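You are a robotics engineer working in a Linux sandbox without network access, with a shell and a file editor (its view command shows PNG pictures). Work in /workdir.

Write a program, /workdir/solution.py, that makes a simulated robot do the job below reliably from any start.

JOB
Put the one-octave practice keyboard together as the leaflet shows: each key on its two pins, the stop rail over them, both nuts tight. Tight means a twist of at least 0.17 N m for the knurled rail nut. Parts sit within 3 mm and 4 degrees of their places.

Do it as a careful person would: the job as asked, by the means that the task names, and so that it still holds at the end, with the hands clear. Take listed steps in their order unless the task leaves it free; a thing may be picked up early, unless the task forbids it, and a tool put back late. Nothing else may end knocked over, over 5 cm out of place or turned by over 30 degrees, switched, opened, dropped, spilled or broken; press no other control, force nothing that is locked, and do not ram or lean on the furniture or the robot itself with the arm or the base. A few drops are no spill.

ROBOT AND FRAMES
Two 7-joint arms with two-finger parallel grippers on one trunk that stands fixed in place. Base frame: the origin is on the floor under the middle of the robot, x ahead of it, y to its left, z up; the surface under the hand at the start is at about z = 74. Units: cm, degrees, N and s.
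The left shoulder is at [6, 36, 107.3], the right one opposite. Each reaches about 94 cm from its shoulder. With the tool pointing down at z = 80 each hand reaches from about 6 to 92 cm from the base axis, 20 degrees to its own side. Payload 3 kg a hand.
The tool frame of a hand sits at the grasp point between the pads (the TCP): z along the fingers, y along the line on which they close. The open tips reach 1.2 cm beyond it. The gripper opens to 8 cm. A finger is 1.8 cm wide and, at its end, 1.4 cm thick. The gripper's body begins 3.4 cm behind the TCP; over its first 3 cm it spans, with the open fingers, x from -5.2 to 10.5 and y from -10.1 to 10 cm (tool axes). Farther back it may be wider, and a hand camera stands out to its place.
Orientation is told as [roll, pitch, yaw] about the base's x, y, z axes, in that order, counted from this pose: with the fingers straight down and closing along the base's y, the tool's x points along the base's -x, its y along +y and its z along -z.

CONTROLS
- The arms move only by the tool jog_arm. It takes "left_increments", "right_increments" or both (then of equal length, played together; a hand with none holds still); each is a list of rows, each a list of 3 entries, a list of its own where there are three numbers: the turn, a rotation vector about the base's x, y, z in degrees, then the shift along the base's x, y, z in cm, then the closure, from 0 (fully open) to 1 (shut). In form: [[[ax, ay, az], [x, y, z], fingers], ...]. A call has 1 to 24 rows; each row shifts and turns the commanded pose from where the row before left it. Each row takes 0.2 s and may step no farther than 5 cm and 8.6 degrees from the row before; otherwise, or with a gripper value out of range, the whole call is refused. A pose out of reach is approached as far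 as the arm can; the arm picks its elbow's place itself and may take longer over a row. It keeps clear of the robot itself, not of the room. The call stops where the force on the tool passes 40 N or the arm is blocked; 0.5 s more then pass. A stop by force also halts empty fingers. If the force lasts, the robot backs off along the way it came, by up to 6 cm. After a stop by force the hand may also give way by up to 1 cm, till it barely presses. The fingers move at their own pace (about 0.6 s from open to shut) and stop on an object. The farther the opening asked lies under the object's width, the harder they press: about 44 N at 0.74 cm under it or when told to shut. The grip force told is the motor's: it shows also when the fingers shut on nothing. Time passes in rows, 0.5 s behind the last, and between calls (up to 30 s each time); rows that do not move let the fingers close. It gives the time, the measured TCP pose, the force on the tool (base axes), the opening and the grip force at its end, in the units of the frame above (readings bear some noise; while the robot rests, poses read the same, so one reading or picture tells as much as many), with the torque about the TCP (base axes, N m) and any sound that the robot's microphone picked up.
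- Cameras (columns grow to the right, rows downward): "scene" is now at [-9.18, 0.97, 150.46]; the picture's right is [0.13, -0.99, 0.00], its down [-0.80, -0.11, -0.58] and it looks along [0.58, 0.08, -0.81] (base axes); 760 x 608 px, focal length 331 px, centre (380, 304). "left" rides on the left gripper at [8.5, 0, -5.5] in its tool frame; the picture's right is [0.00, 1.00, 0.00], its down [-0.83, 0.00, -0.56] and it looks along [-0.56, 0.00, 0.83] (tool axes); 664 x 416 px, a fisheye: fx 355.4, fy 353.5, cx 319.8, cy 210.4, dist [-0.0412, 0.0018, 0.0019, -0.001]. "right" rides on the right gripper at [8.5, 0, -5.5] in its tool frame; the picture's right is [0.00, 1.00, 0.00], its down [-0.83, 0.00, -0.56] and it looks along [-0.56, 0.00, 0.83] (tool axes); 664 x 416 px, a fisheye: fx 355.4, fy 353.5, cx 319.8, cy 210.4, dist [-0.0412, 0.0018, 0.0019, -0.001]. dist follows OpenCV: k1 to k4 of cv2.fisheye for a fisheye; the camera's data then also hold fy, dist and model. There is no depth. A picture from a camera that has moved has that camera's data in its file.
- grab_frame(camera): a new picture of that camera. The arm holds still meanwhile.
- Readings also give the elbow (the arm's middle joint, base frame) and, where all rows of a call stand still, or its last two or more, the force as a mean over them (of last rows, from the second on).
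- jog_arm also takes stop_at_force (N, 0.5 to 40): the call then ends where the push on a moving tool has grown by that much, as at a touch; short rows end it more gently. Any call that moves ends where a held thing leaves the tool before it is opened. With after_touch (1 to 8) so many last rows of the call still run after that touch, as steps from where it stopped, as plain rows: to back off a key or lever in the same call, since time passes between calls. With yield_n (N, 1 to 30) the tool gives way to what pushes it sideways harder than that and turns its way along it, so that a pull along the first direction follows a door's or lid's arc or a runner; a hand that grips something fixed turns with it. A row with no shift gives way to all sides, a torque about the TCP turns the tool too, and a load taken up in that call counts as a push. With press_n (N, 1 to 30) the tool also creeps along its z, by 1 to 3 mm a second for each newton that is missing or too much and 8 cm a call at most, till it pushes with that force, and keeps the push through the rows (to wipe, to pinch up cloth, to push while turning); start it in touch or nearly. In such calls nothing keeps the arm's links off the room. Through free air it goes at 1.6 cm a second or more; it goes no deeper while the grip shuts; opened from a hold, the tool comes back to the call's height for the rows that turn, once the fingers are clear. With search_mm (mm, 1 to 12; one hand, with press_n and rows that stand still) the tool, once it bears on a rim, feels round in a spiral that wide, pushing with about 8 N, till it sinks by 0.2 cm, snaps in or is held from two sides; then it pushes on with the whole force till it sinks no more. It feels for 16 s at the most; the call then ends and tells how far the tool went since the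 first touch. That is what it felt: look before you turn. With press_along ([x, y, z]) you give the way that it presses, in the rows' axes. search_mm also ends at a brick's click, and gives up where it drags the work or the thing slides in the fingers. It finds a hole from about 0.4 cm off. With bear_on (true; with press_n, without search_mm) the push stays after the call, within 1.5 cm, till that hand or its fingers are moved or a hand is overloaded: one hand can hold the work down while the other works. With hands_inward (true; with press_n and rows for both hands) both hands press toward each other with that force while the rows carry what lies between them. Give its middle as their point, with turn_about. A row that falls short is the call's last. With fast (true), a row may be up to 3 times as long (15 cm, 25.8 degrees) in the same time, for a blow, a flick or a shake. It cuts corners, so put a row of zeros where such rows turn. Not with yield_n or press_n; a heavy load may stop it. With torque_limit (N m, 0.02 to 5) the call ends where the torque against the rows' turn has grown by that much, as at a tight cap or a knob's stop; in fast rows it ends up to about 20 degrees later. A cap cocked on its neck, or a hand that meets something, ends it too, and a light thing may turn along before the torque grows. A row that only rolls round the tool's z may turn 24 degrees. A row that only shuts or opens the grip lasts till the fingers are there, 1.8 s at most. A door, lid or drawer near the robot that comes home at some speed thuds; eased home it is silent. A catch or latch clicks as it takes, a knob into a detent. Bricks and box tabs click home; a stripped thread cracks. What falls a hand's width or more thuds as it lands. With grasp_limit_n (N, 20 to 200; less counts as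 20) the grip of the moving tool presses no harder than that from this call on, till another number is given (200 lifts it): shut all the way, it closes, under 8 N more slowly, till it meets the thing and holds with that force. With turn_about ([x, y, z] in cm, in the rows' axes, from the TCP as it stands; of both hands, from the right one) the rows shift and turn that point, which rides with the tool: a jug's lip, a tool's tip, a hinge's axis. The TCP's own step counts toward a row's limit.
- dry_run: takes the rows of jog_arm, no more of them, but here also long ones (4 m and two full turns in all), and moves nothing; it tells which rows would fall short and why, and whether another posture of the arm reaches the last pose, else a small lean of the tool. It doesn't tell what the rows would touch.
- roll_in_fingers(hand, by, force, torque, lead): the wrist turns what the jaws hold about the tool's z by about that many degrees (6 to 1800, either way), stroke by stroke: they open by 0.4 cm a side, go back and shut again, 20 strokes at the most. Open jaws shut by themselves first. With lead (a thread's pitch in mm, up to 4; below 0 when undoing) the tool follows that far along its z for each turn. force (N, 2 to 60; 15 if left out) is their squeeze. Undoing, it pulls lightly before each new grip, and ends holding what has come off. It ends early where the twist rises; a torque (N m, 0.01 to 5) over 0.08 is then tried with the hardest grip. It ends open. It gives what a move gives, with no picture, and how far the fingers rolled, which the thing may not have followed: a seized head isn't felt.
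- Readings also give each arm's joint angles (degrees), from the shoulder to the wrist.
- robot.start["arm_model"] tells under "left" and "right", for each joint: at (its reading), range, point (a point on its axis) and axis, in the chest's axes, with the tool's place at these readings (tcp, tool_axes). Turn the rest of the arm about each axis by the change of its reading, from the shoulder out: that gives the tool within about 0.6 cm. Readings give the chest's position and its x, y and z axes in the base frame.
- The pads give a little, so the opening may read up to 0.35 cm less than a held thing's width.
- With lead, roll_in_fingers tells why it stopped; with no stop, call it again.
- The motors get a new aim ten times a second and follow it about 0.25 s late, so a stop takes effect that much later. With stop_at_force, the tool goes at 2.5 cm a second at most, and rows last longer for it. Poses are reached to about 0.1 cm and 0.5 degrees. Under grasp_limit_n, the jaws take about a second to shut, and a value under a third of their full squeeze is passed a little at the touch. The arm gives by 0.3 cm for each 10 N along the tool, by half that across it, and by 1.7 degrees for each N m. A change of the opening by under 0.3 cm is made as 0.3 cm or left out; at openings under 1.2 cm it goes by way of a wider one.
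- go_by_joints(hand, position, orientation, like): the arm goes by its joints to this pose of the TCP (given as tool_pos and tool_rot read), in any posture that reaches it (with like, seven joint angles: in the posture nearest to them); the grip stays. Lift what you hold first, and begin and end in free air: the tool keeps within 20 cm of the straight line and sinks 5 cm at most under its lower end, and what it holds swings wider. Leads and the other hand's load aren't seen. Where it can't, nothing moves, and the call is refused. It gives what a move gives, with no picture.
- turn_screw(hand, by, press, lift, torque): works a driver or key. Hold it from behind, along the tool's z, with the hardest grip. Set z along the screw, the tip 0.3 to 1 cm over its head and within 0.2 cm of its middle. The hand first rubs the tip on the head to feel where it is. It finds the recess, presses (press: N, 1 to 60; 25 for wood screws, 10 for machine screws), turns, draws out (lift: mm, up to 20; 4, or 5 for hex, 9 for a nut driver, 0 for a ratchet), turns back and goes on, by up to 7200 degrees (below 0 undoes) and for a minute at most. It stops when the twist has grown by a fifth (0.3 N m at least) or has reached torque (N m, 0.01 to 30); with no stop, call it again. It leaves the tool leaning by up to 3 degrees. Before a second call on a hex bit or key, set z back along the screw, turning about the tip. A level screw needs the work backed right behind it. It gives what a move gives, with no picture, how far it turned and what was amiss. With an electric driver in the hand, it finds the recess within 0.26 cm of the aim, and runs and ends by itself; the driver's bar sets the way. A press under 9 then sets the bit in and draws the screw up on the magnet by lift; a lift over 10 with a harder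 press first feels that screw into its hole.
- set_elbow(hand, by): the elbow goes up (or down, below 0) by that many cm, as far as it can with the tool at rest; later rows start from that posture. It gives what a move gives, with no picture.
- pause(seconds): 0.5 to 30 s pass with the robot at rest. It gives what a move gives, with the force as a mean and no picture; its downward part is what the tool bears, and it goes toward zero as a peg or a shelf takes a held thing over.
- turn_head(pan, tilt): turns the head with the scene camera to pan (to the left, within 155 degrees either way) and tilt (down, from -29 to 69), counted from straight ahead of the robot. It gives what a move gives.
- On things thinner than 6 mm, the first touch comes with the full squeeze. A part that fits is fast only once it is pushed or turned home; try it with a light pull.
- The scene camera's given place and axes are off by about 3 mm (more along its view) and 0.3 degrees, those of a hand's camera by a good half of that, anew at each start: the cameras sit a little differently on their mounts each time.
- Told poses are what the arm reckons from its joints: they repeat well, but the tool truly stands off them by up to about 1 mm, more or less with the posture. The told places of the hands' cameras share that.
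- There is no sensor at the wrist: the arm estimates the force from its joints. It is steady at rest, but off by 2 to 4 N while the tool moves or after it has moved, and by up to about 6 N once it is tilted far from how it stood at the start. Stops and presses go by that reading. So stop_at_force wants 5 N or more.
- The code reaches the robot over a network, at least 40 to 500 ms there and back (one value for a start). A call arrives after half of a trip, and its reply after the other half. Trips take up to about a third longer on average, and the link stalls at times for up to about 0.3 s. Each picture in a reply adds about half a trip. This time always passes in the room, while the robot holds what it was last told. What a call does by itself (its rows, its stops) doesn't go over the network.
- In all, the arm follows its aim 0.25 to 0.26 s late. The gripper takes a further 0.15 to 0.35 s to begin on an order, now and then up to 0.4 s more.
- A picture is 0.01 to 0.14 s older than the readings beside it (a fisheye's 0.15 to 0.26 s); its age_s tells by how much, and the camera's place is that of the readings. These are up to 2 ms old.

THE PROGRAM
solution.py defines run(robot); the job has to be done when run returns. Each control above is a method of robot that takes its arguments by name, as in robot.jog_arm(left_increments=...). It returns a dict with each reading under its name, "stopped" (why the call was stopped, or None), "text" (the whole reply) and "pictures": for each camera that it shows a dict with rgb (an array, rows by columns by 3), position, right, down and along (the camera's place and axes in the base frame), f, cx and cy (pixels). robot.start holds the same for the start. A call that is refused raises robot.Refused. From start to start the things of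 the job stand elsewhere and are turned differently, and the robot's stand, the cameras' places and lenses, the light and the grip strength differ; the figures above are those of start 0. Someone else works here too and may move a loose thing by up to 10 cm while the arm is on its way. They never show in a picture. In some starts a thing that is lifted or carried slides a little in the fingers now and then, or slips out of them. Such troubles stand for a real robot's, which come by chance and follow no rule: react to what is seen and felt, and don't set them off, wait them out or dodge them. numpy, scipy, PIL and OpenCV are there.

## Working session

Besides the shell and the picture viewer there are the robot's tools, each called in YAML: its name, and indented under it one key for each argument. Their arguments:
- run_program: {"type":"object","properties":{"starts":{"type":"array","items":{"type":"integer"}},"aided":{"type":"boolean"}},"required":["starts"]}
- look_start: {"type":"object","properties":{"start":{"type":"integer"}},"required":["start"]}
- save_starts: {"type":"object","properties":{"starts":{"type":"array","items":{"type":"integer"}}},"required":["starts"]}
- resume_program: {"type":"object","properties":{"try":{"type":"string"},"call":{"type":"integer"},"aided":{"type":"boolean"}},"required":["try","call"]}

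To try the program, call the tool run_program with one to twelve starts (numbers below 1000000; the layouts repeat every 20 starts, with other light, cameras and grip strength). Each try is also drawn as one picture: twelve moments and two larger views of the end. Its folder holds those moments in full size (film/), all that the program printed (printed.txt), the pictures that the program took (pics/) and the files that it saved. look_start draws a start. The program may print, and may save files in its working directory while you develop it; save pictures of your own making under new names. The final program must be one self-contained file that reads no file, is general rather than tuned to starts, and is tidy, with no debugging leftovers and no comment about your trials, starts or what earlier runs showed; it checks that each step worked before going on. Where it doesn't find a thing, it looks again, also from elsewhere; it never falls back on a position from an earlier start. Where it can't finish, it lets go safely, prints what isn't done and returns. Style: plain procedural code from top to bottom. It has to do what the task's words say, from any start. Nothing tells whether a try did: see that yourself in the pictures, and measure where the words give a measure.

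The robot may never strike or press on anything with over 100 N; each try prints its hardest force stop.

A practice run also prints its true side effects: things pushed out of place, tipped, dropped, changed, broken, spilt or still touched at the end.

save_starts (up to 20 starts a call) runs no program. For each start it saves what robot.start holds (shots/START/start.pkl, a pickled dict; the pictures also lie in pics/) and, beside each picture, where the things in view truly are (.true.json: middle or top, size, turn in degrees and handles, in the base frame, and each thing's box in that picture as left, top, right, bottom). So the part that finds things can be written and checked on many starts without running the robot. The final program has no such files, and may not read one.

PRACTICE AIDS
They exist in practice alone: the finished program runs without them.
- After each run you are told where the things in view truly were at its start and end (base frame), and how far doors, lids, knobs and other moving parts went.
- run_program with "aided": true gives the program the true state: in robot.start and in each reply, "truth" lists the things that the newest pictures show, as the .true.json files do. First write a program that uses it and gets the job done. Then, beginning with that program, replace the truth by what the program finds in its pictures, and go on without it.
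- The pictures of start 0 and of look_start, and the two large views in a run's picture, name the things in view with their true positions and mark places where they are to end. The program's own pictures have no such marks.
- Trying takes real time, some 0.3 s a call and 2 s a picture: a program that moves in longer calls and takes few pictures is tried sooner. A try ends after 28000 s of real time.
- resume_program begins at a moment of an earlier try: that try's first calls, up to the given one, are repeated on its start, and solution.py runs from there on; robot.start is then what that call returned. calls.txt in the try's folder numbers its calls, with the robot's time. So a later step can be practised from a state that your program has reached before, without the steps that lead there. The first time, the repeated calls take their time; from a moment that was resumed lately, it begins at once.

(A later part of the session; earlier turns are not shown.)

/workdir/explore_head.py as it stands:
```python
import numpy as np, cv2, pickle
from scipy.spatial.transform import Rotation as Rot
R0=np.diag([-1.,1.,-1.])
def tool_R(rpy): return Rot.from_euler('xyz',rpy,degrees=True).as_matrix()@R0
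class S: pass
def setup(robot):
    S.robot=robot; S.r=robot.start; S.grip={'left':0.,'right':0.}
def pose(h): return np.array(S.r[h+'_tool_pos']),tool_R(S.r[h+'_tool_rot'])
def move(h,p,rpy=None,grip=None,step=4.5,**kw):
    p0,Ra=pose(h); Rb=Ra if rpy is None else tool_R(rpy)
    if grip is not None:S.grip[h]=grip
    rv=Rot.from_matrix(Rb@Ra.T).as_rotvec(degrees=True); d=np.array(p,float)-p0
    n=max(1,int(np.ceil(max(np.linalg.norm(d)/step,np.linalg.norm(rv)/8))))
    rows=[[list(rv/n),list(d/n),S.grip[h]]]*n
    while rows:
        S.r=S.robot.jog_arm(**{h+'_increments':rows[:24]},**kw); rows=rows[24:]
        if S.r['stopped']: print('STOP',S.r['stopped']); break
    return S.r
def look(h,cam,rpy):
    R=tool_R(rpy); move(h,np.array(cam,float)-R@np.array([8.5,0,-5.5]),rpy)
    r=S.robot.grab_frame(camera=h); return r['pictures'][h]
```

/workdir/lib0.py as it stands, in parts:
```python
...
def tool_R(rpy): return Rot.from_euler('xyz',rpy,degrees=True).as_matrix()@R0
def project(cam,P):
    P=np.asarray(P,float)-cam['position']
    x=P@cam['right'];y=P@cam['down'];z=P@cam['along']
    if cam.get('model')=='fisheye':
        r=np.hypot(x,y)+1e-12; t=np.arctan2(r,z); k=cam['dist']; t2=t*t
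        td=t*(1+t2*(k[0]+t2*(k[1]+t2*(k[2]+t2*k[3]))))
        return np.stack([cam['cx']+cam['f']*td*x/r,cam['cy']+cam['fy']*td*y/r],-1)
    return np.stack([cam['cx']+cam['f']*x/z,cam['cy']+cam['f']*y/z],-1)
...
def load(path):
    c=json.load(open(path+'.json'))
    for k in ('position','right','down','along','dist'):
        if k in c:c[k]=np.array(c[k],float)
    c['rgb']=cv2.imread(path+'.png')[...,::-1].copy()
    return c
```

View /workdir/tmp/b.png

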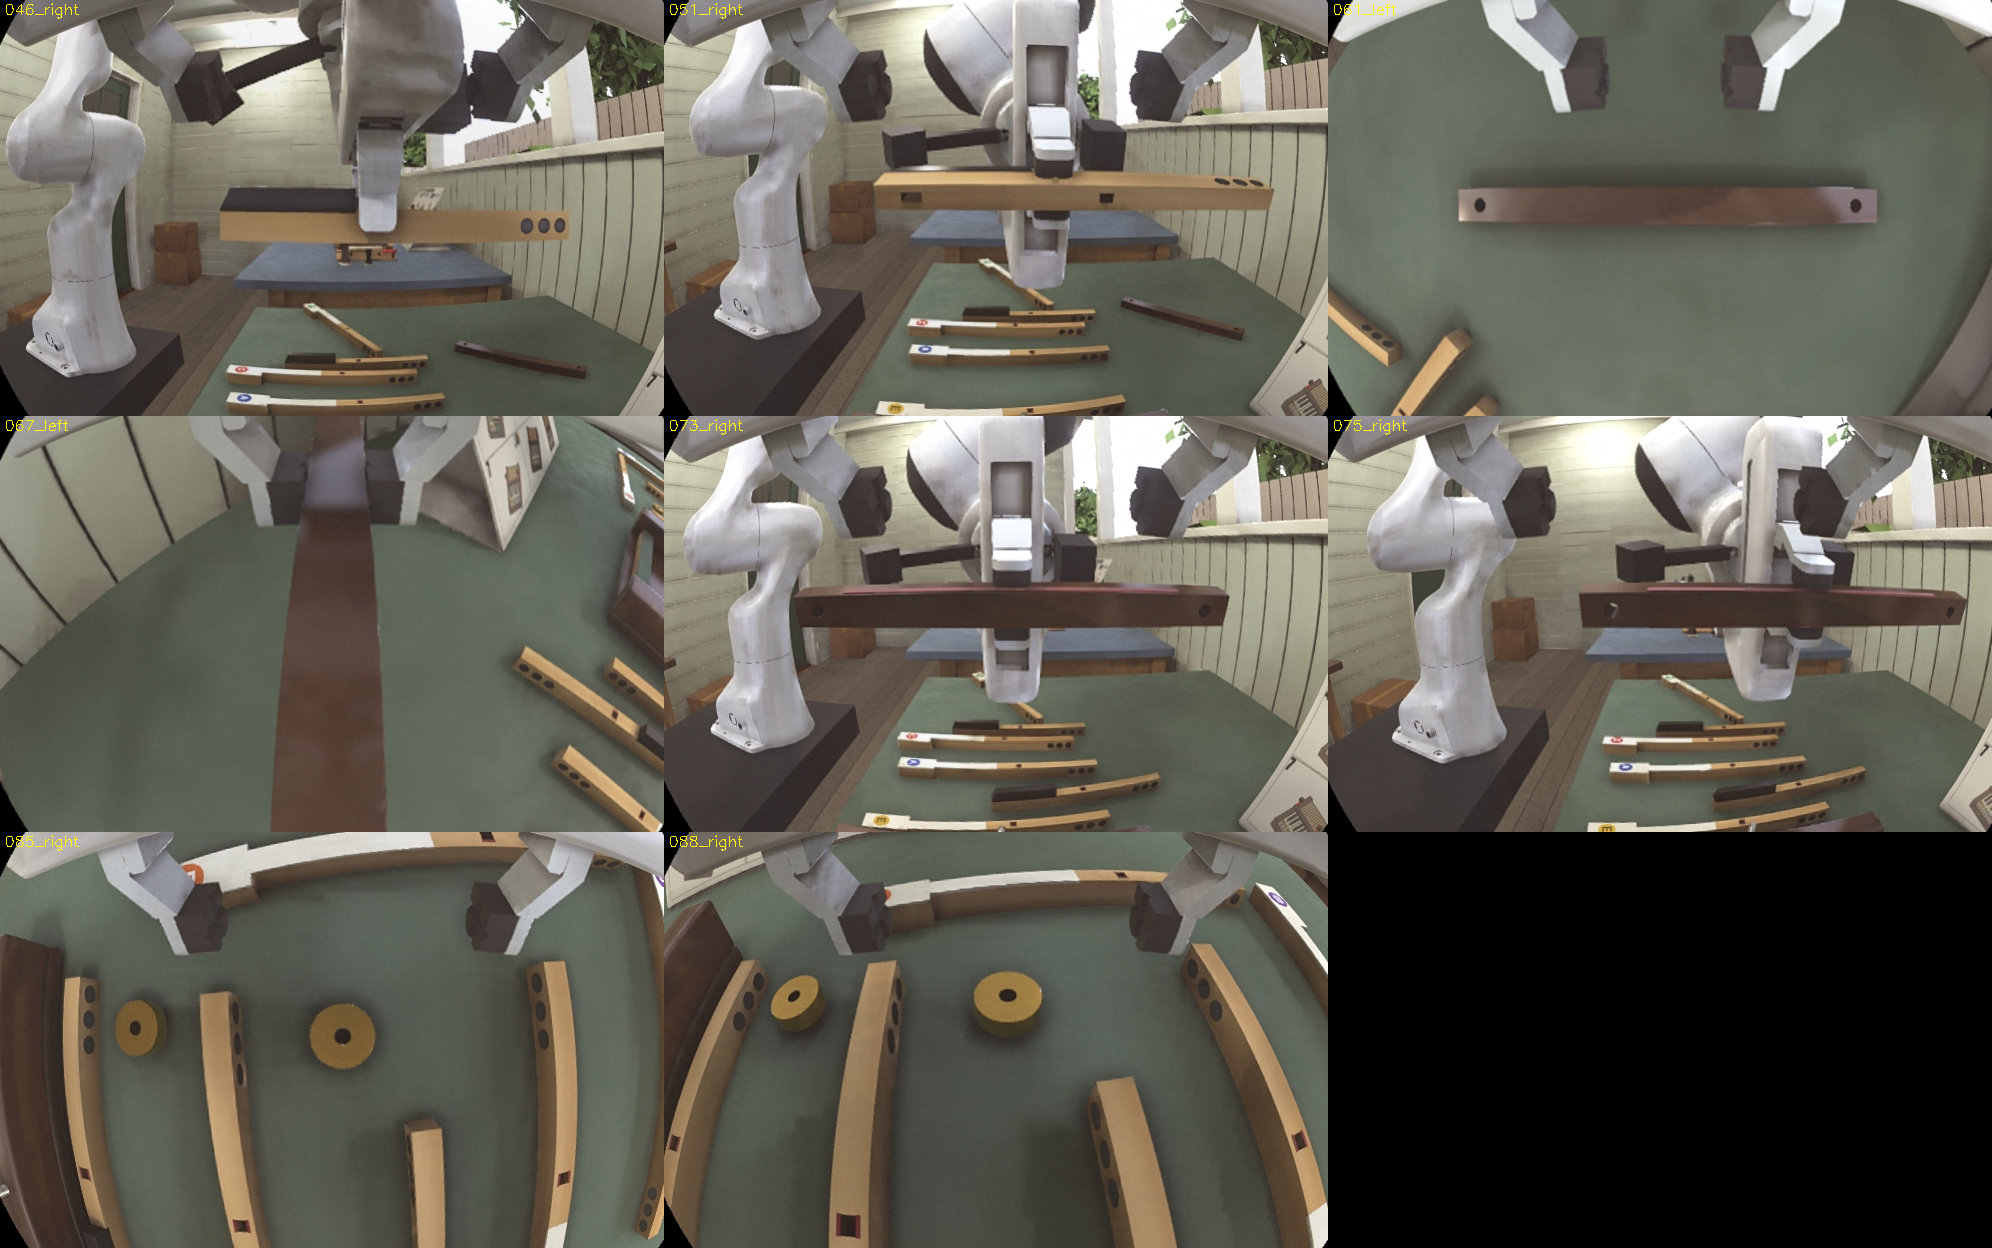

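View /workdir/tmp/a.png

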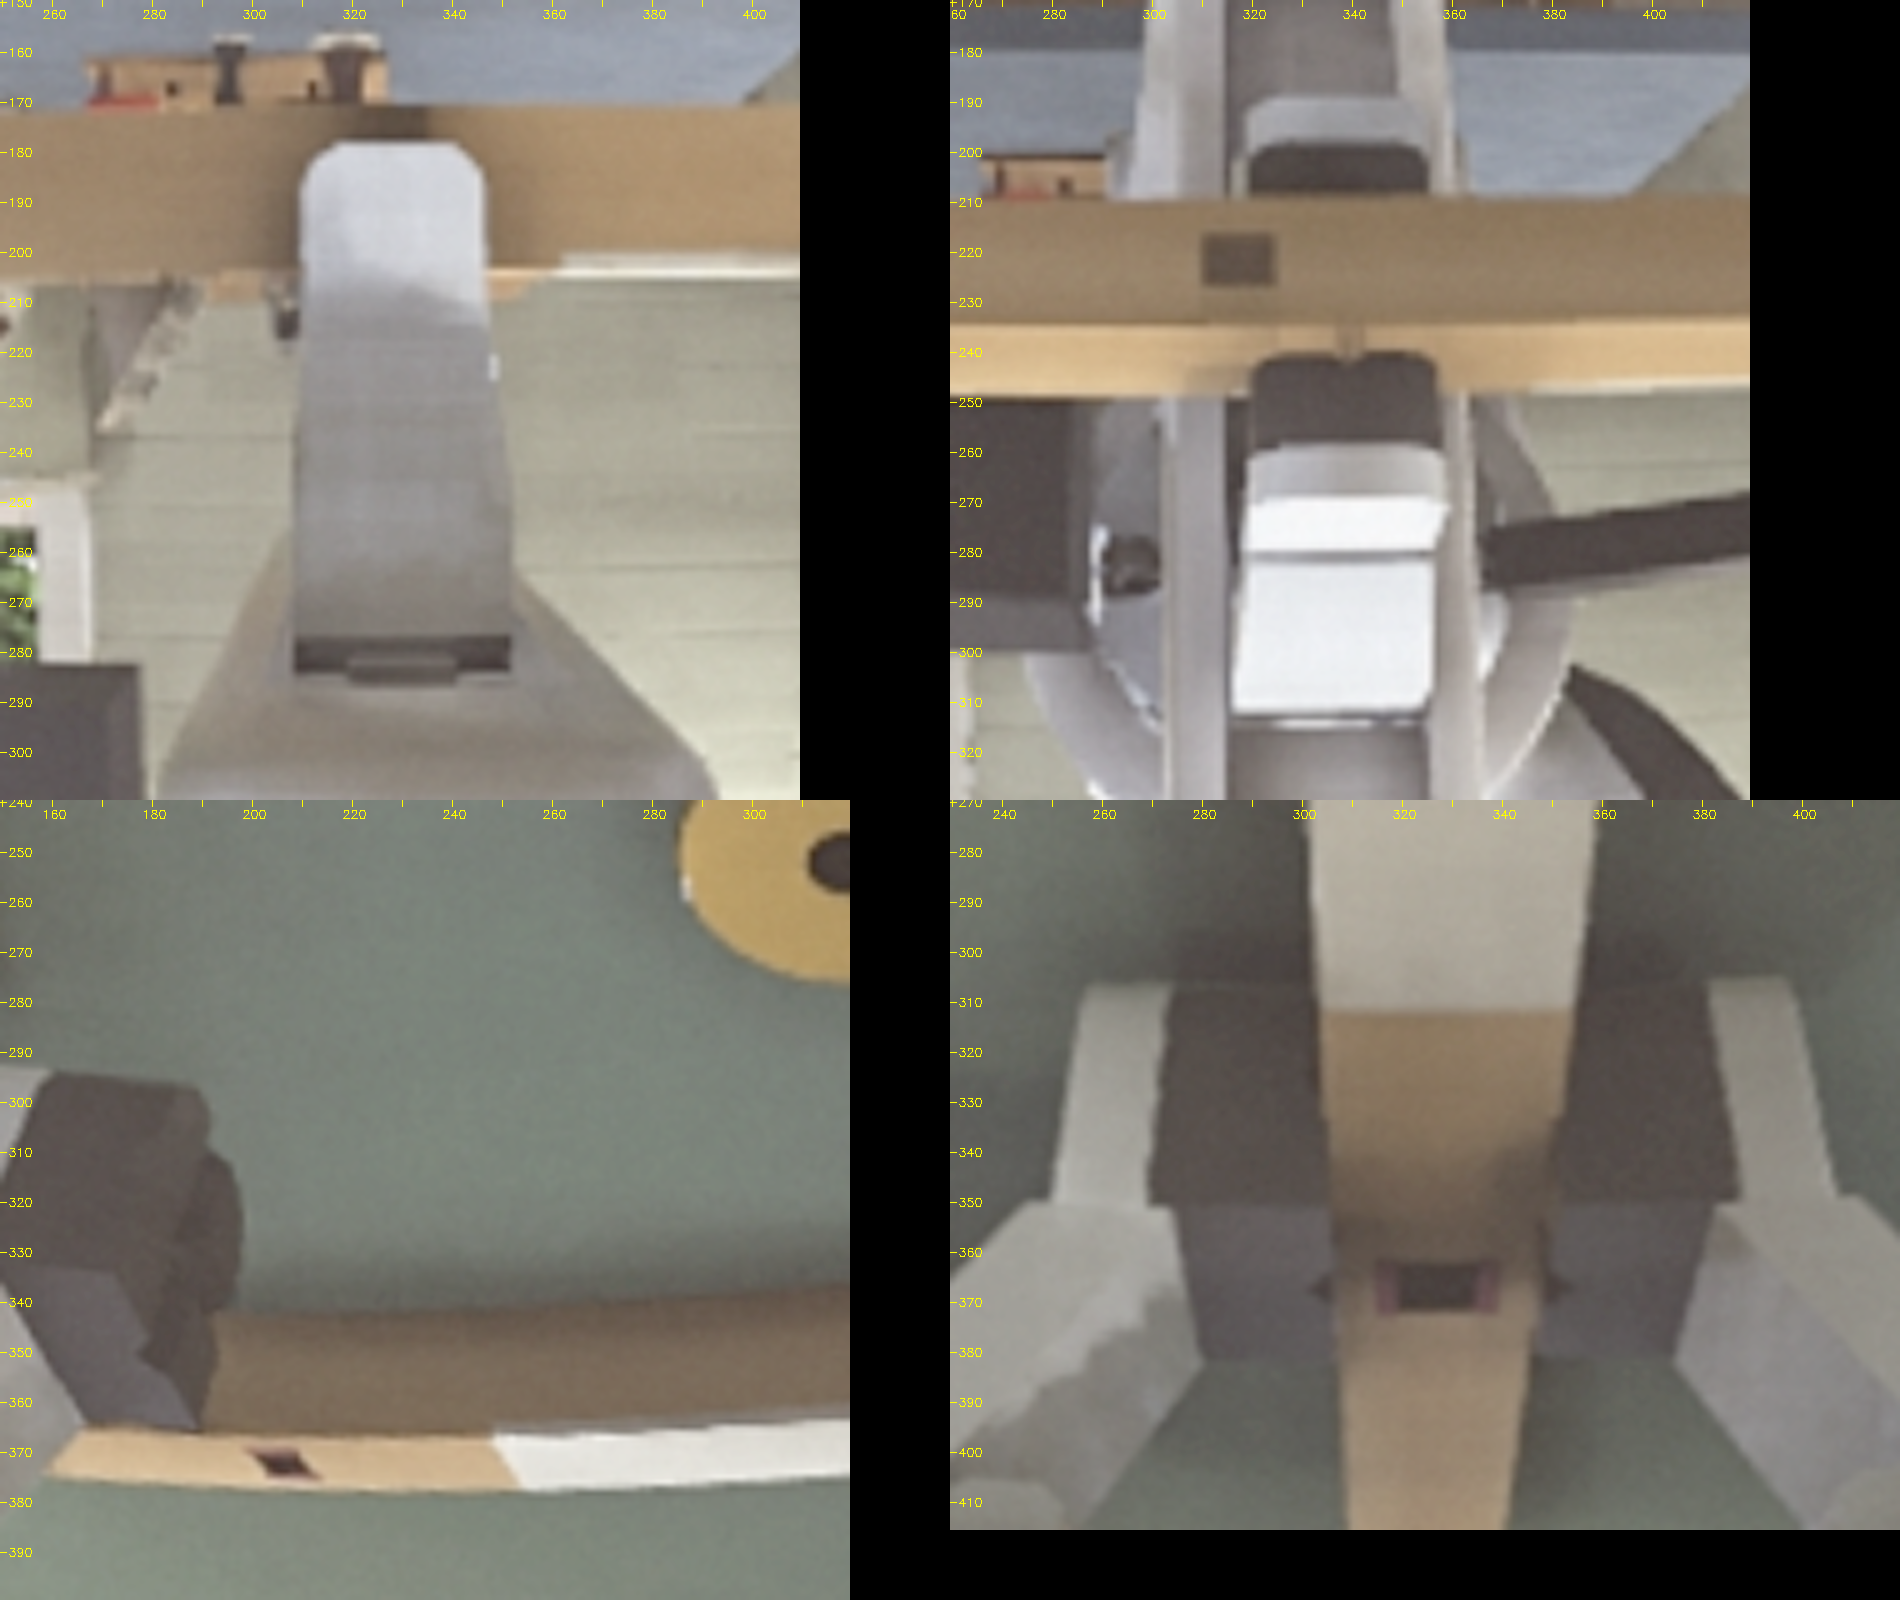

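```bash
cd /workdir; cat >> lib0.py <<'EOF'
def plane_view(c,o,ex,ey,xr,yr,res,gamma=0.75,grid=1.0):
    """view of the plane o+a*ex+b*ey; a to the right, b up"""
    a=np.arange(xr[0],xr[1],1/res);b=np.arange(yr[1],yr[0],-1/res)
    P=np.array(o,float)+a[None,:,None]*np.array(ex,float)+b[:,None,None]*np.array(ey,float)
    uv=project(c,P).astype(np.float32)
    im=cv2.remap(c['rgb'],uv[...,0],uv[...,1],cv2.INTER_CUBIC)[...,::-1].copy()
    im=(255*(im/255.)**gamma).astype(np.uint8)
    if grid:
        for x in np.arange(np.ceil(xr[0]),xr[1],grid):
            X=int(round((x-xr[0])*res));cv2.line(im,(X,0),(X,8),(0,255,255));cv2.putText(im,'%g'%x,(X-6,20),0,.4,(0,255,255))
        for y in np.arange(np.ceil(yr[0]),yr[1],grid):
            Y=int(round((yr[1]-y)*res));cv2.line(im,(0,Y),(8,Y),(0,255,255));cv2.putText(im,'%g'%y,(10,Y+4),0,.4,(0,255,255))
    return im
def stack(ims,out,axis=0):
    h=max(i.shape[0] for i in ims);w=max(i.shape[1] for i in ims)
    ims=[cv2.copyMakeBorder(i,0,(h-i.shape[0]) if axis else 2,0,2 if axis else (w-i.shape[1]),0) for i in ims]
    cv2.imwrite(out,np.concatenate(ims,axis))
EOF
python3 -c "
from lib0 import *
p='runs/003_start0/pics/'
def ax(y): y=np.radians(y+90); return np.array([np.cos(y),np.sin(y),0]),np.array([-np.sin(y),np.cos(y),0])
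ex,ey=ax(-89)
ims=[plane_view(load(p+n),[45.2,28.9,75.8],ex,ey,(-14,14),(-2,2),64) for n in ('002_left','004_left')]
# underside: left tool at 47.09,8,100.07 rot -74.9
R=tool_R([-74.9,-0.3,-0.2]);T=np.array([47.09,8.0,100.07])
o=T+R@np.array([1.76,0,1.86])
ims+=[plane_view(load(p+n),o,-R[:,0],R[:,1],(-14,14),(-2,2),64) for n in ('025_right','028_right')]
R=tool_R([-75,-0.1,0.2]);T=np.array([47.1,7.89,100.02])
o=T+R@np.array([-2.1,0,1.9])
ims+=[plane_view(load(p+n),o,-R[:,0],R[:,1],(-14,14),(-2,2),64) for n in ('051_right',)]
ex,ey=ax(-135)
ims+=[plane_view(load(p+n),[73.1,36.8,75.4],ex,ey,(-14,14),(-2,2),64) for n in ('061_left',)]
stack(ims,'tmp/a.png')
"
```

```text
(no output)
```

View /workdir/tmp/a.png

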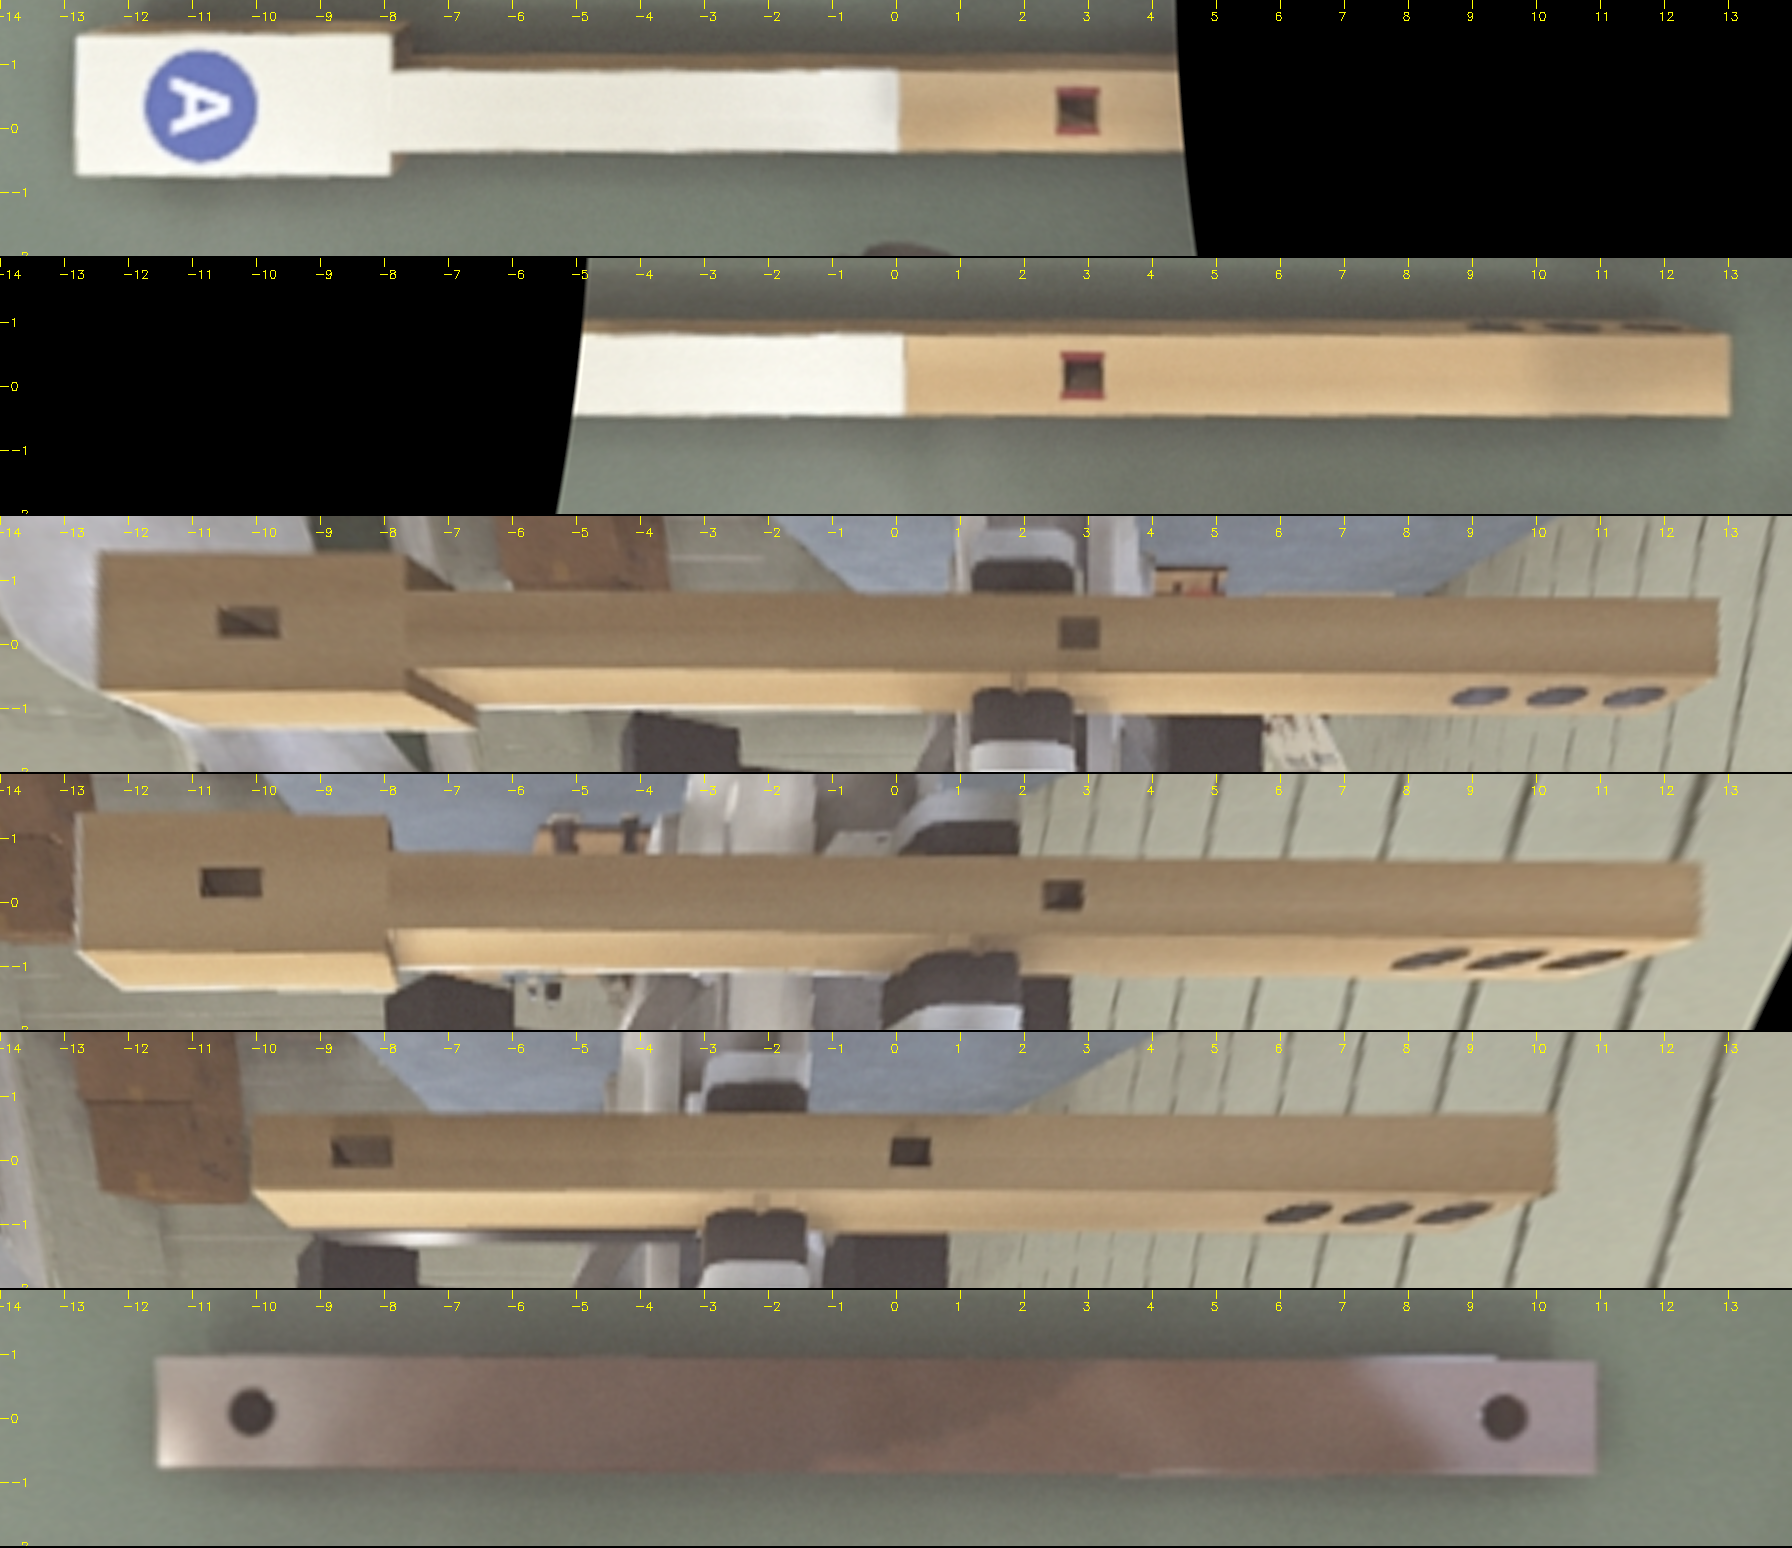

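```bash
cd /workdir; python3 -c "
from lib0 import *
p='runs/002_start0/pics/'
def ax(y): y=np.radians(y); return np.array([np.cos(y),np.sin(y),0]),np.array([-np.sin(y),np.cos(y),0])
ex,ey=ax(-89)
ims=[plane_view(load(p+n),[45.4,0.9,z],ex,ey,(-12.5,12.5),(-15,15),36,0.6) for n,z in (('026_right',79.2),('026_right',76.0))]
stack(ims,'tmp/a.png',1)
ims=[plane_view(load(p+n),np.array([45.4,0.9,74])+ey*y,ex,[0,0,1],(-12.5,12.5),(-0.5,8.8),60,0.6) for n,y in (('035_right',2.8),('037_right',2.8),('035_right',-10.6),('035_right',-14.1))]
stack(ims,'tmp/b.png',0)
"
```

```text
(no output)
```

View /workdir/tmp/a.png

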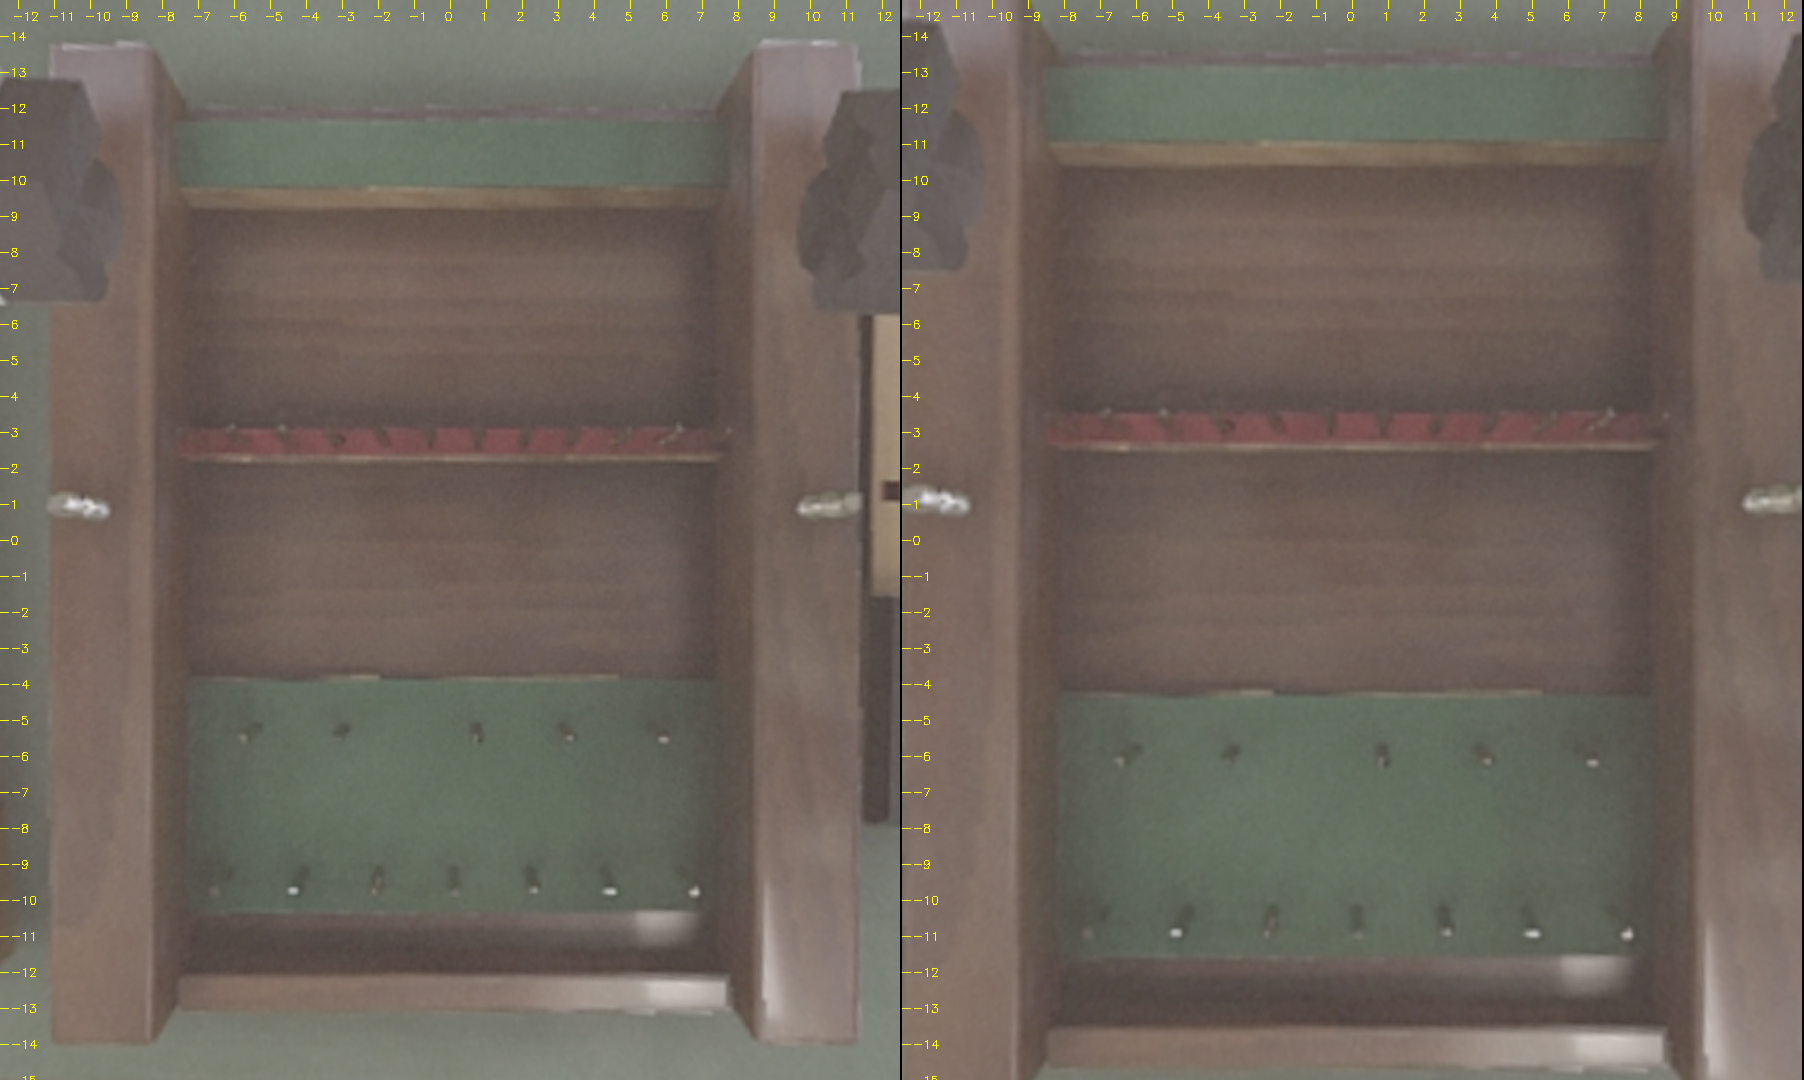

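View /workdir/tmp/b.png

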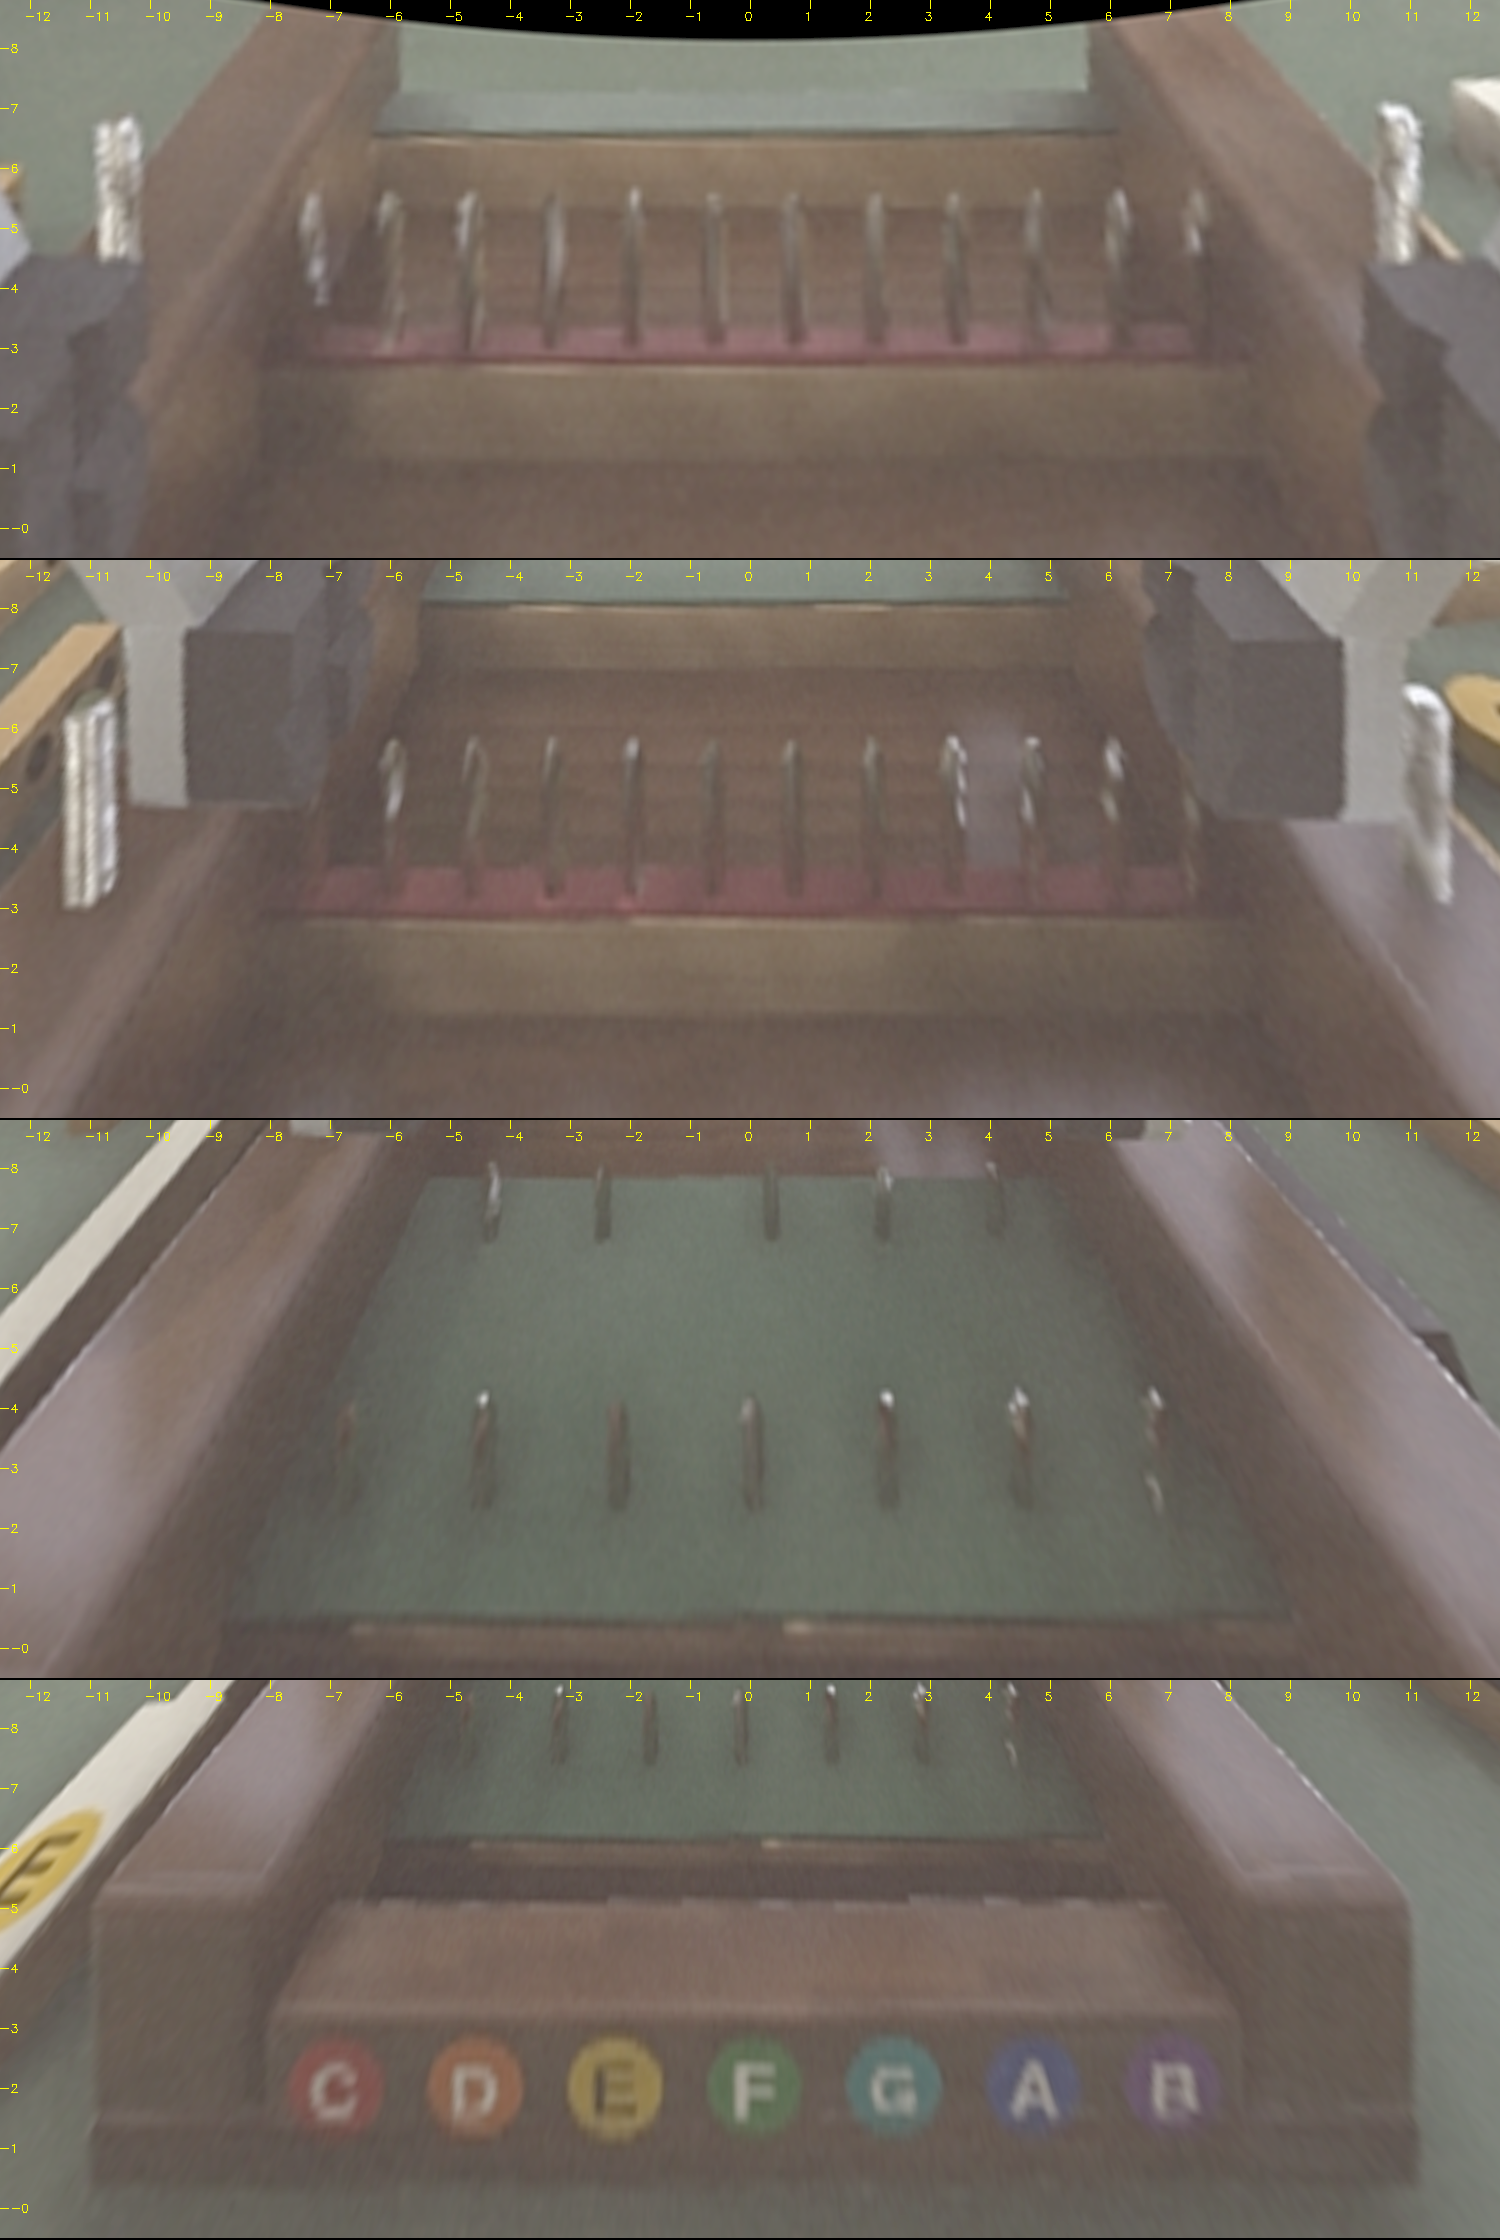

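```bash
cd /workdir; cat explore_head.py > solution.py; cat >> solution.py <<'EOF'
def aim(h,target,dist,pitch,yaw):
    R=tool_R([0,pitch,yaw]); along=R@np.array([-0.563,0,0.827])
    return look(h,np.array(target)-dist*along,[0,pitch,yaw])
def run(robot):
    setup(robot)
    fr=[t for t in robot.start['truth'] if 'frame' in t['name']][0]
    c=np.array(fr['centre']);c[2]=77
    for h,s in (('left',1),('right',-1)):
        look(h,[48,33*s,119],[0,30,0]); look(h,[58,33*s,119],[0,8,0])
        move(h,[35,58*s,108],[0,0,0])
    r=robot.dry_run(right_increments=[[[0,0,0],[60,20,-32],0],[[0,0,-150],[0,0,0],0]]); print(r)
    r=robot.dry_run(right_increments=[[[0,0,0],[30,20,-32],0],[[0,0,50],[0,0,0],0]]); print(r)
    for h,s in (('right',-1),('left',1)):
        aim(h,c,30,34,0)
        for yaw in (0,-60*s,-120*s,-180*s): 
            move(h,c+[0,0,12],[0,0,yaw]); robot.grab_frame(camera=h)
            if h=='right':
                aim(h,c,20,0,yaw); aim(h,c,19,25,yaw)
        move(h,c+[0,0,15],[0,0,-90*s]);move(h,c+[0,0,15],[0,0,0])
        aim(h,c+[3,0,0],14,0,0);aim(h,c+[-8,0,-1],14,0,0); aim(h,c+[3,4,0],14,0,0);aim(h,c+[3,-4,0],14,0,0)
        aim(h,c+[-8,0,-1],15,34,0);aim(h,c+[3,0,0],15,34,0);aim(h,c+[10,0,0],15,34,0)
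        move(h,c+[0,0,12],[0,0,50*s]); robot.grab_frame(camera=h)
        move(h,c+[0,0,25],[0,0,0])
        move(h,[35,58*s,108],[0,0,0])
EOF
```

```text
(no output)
```

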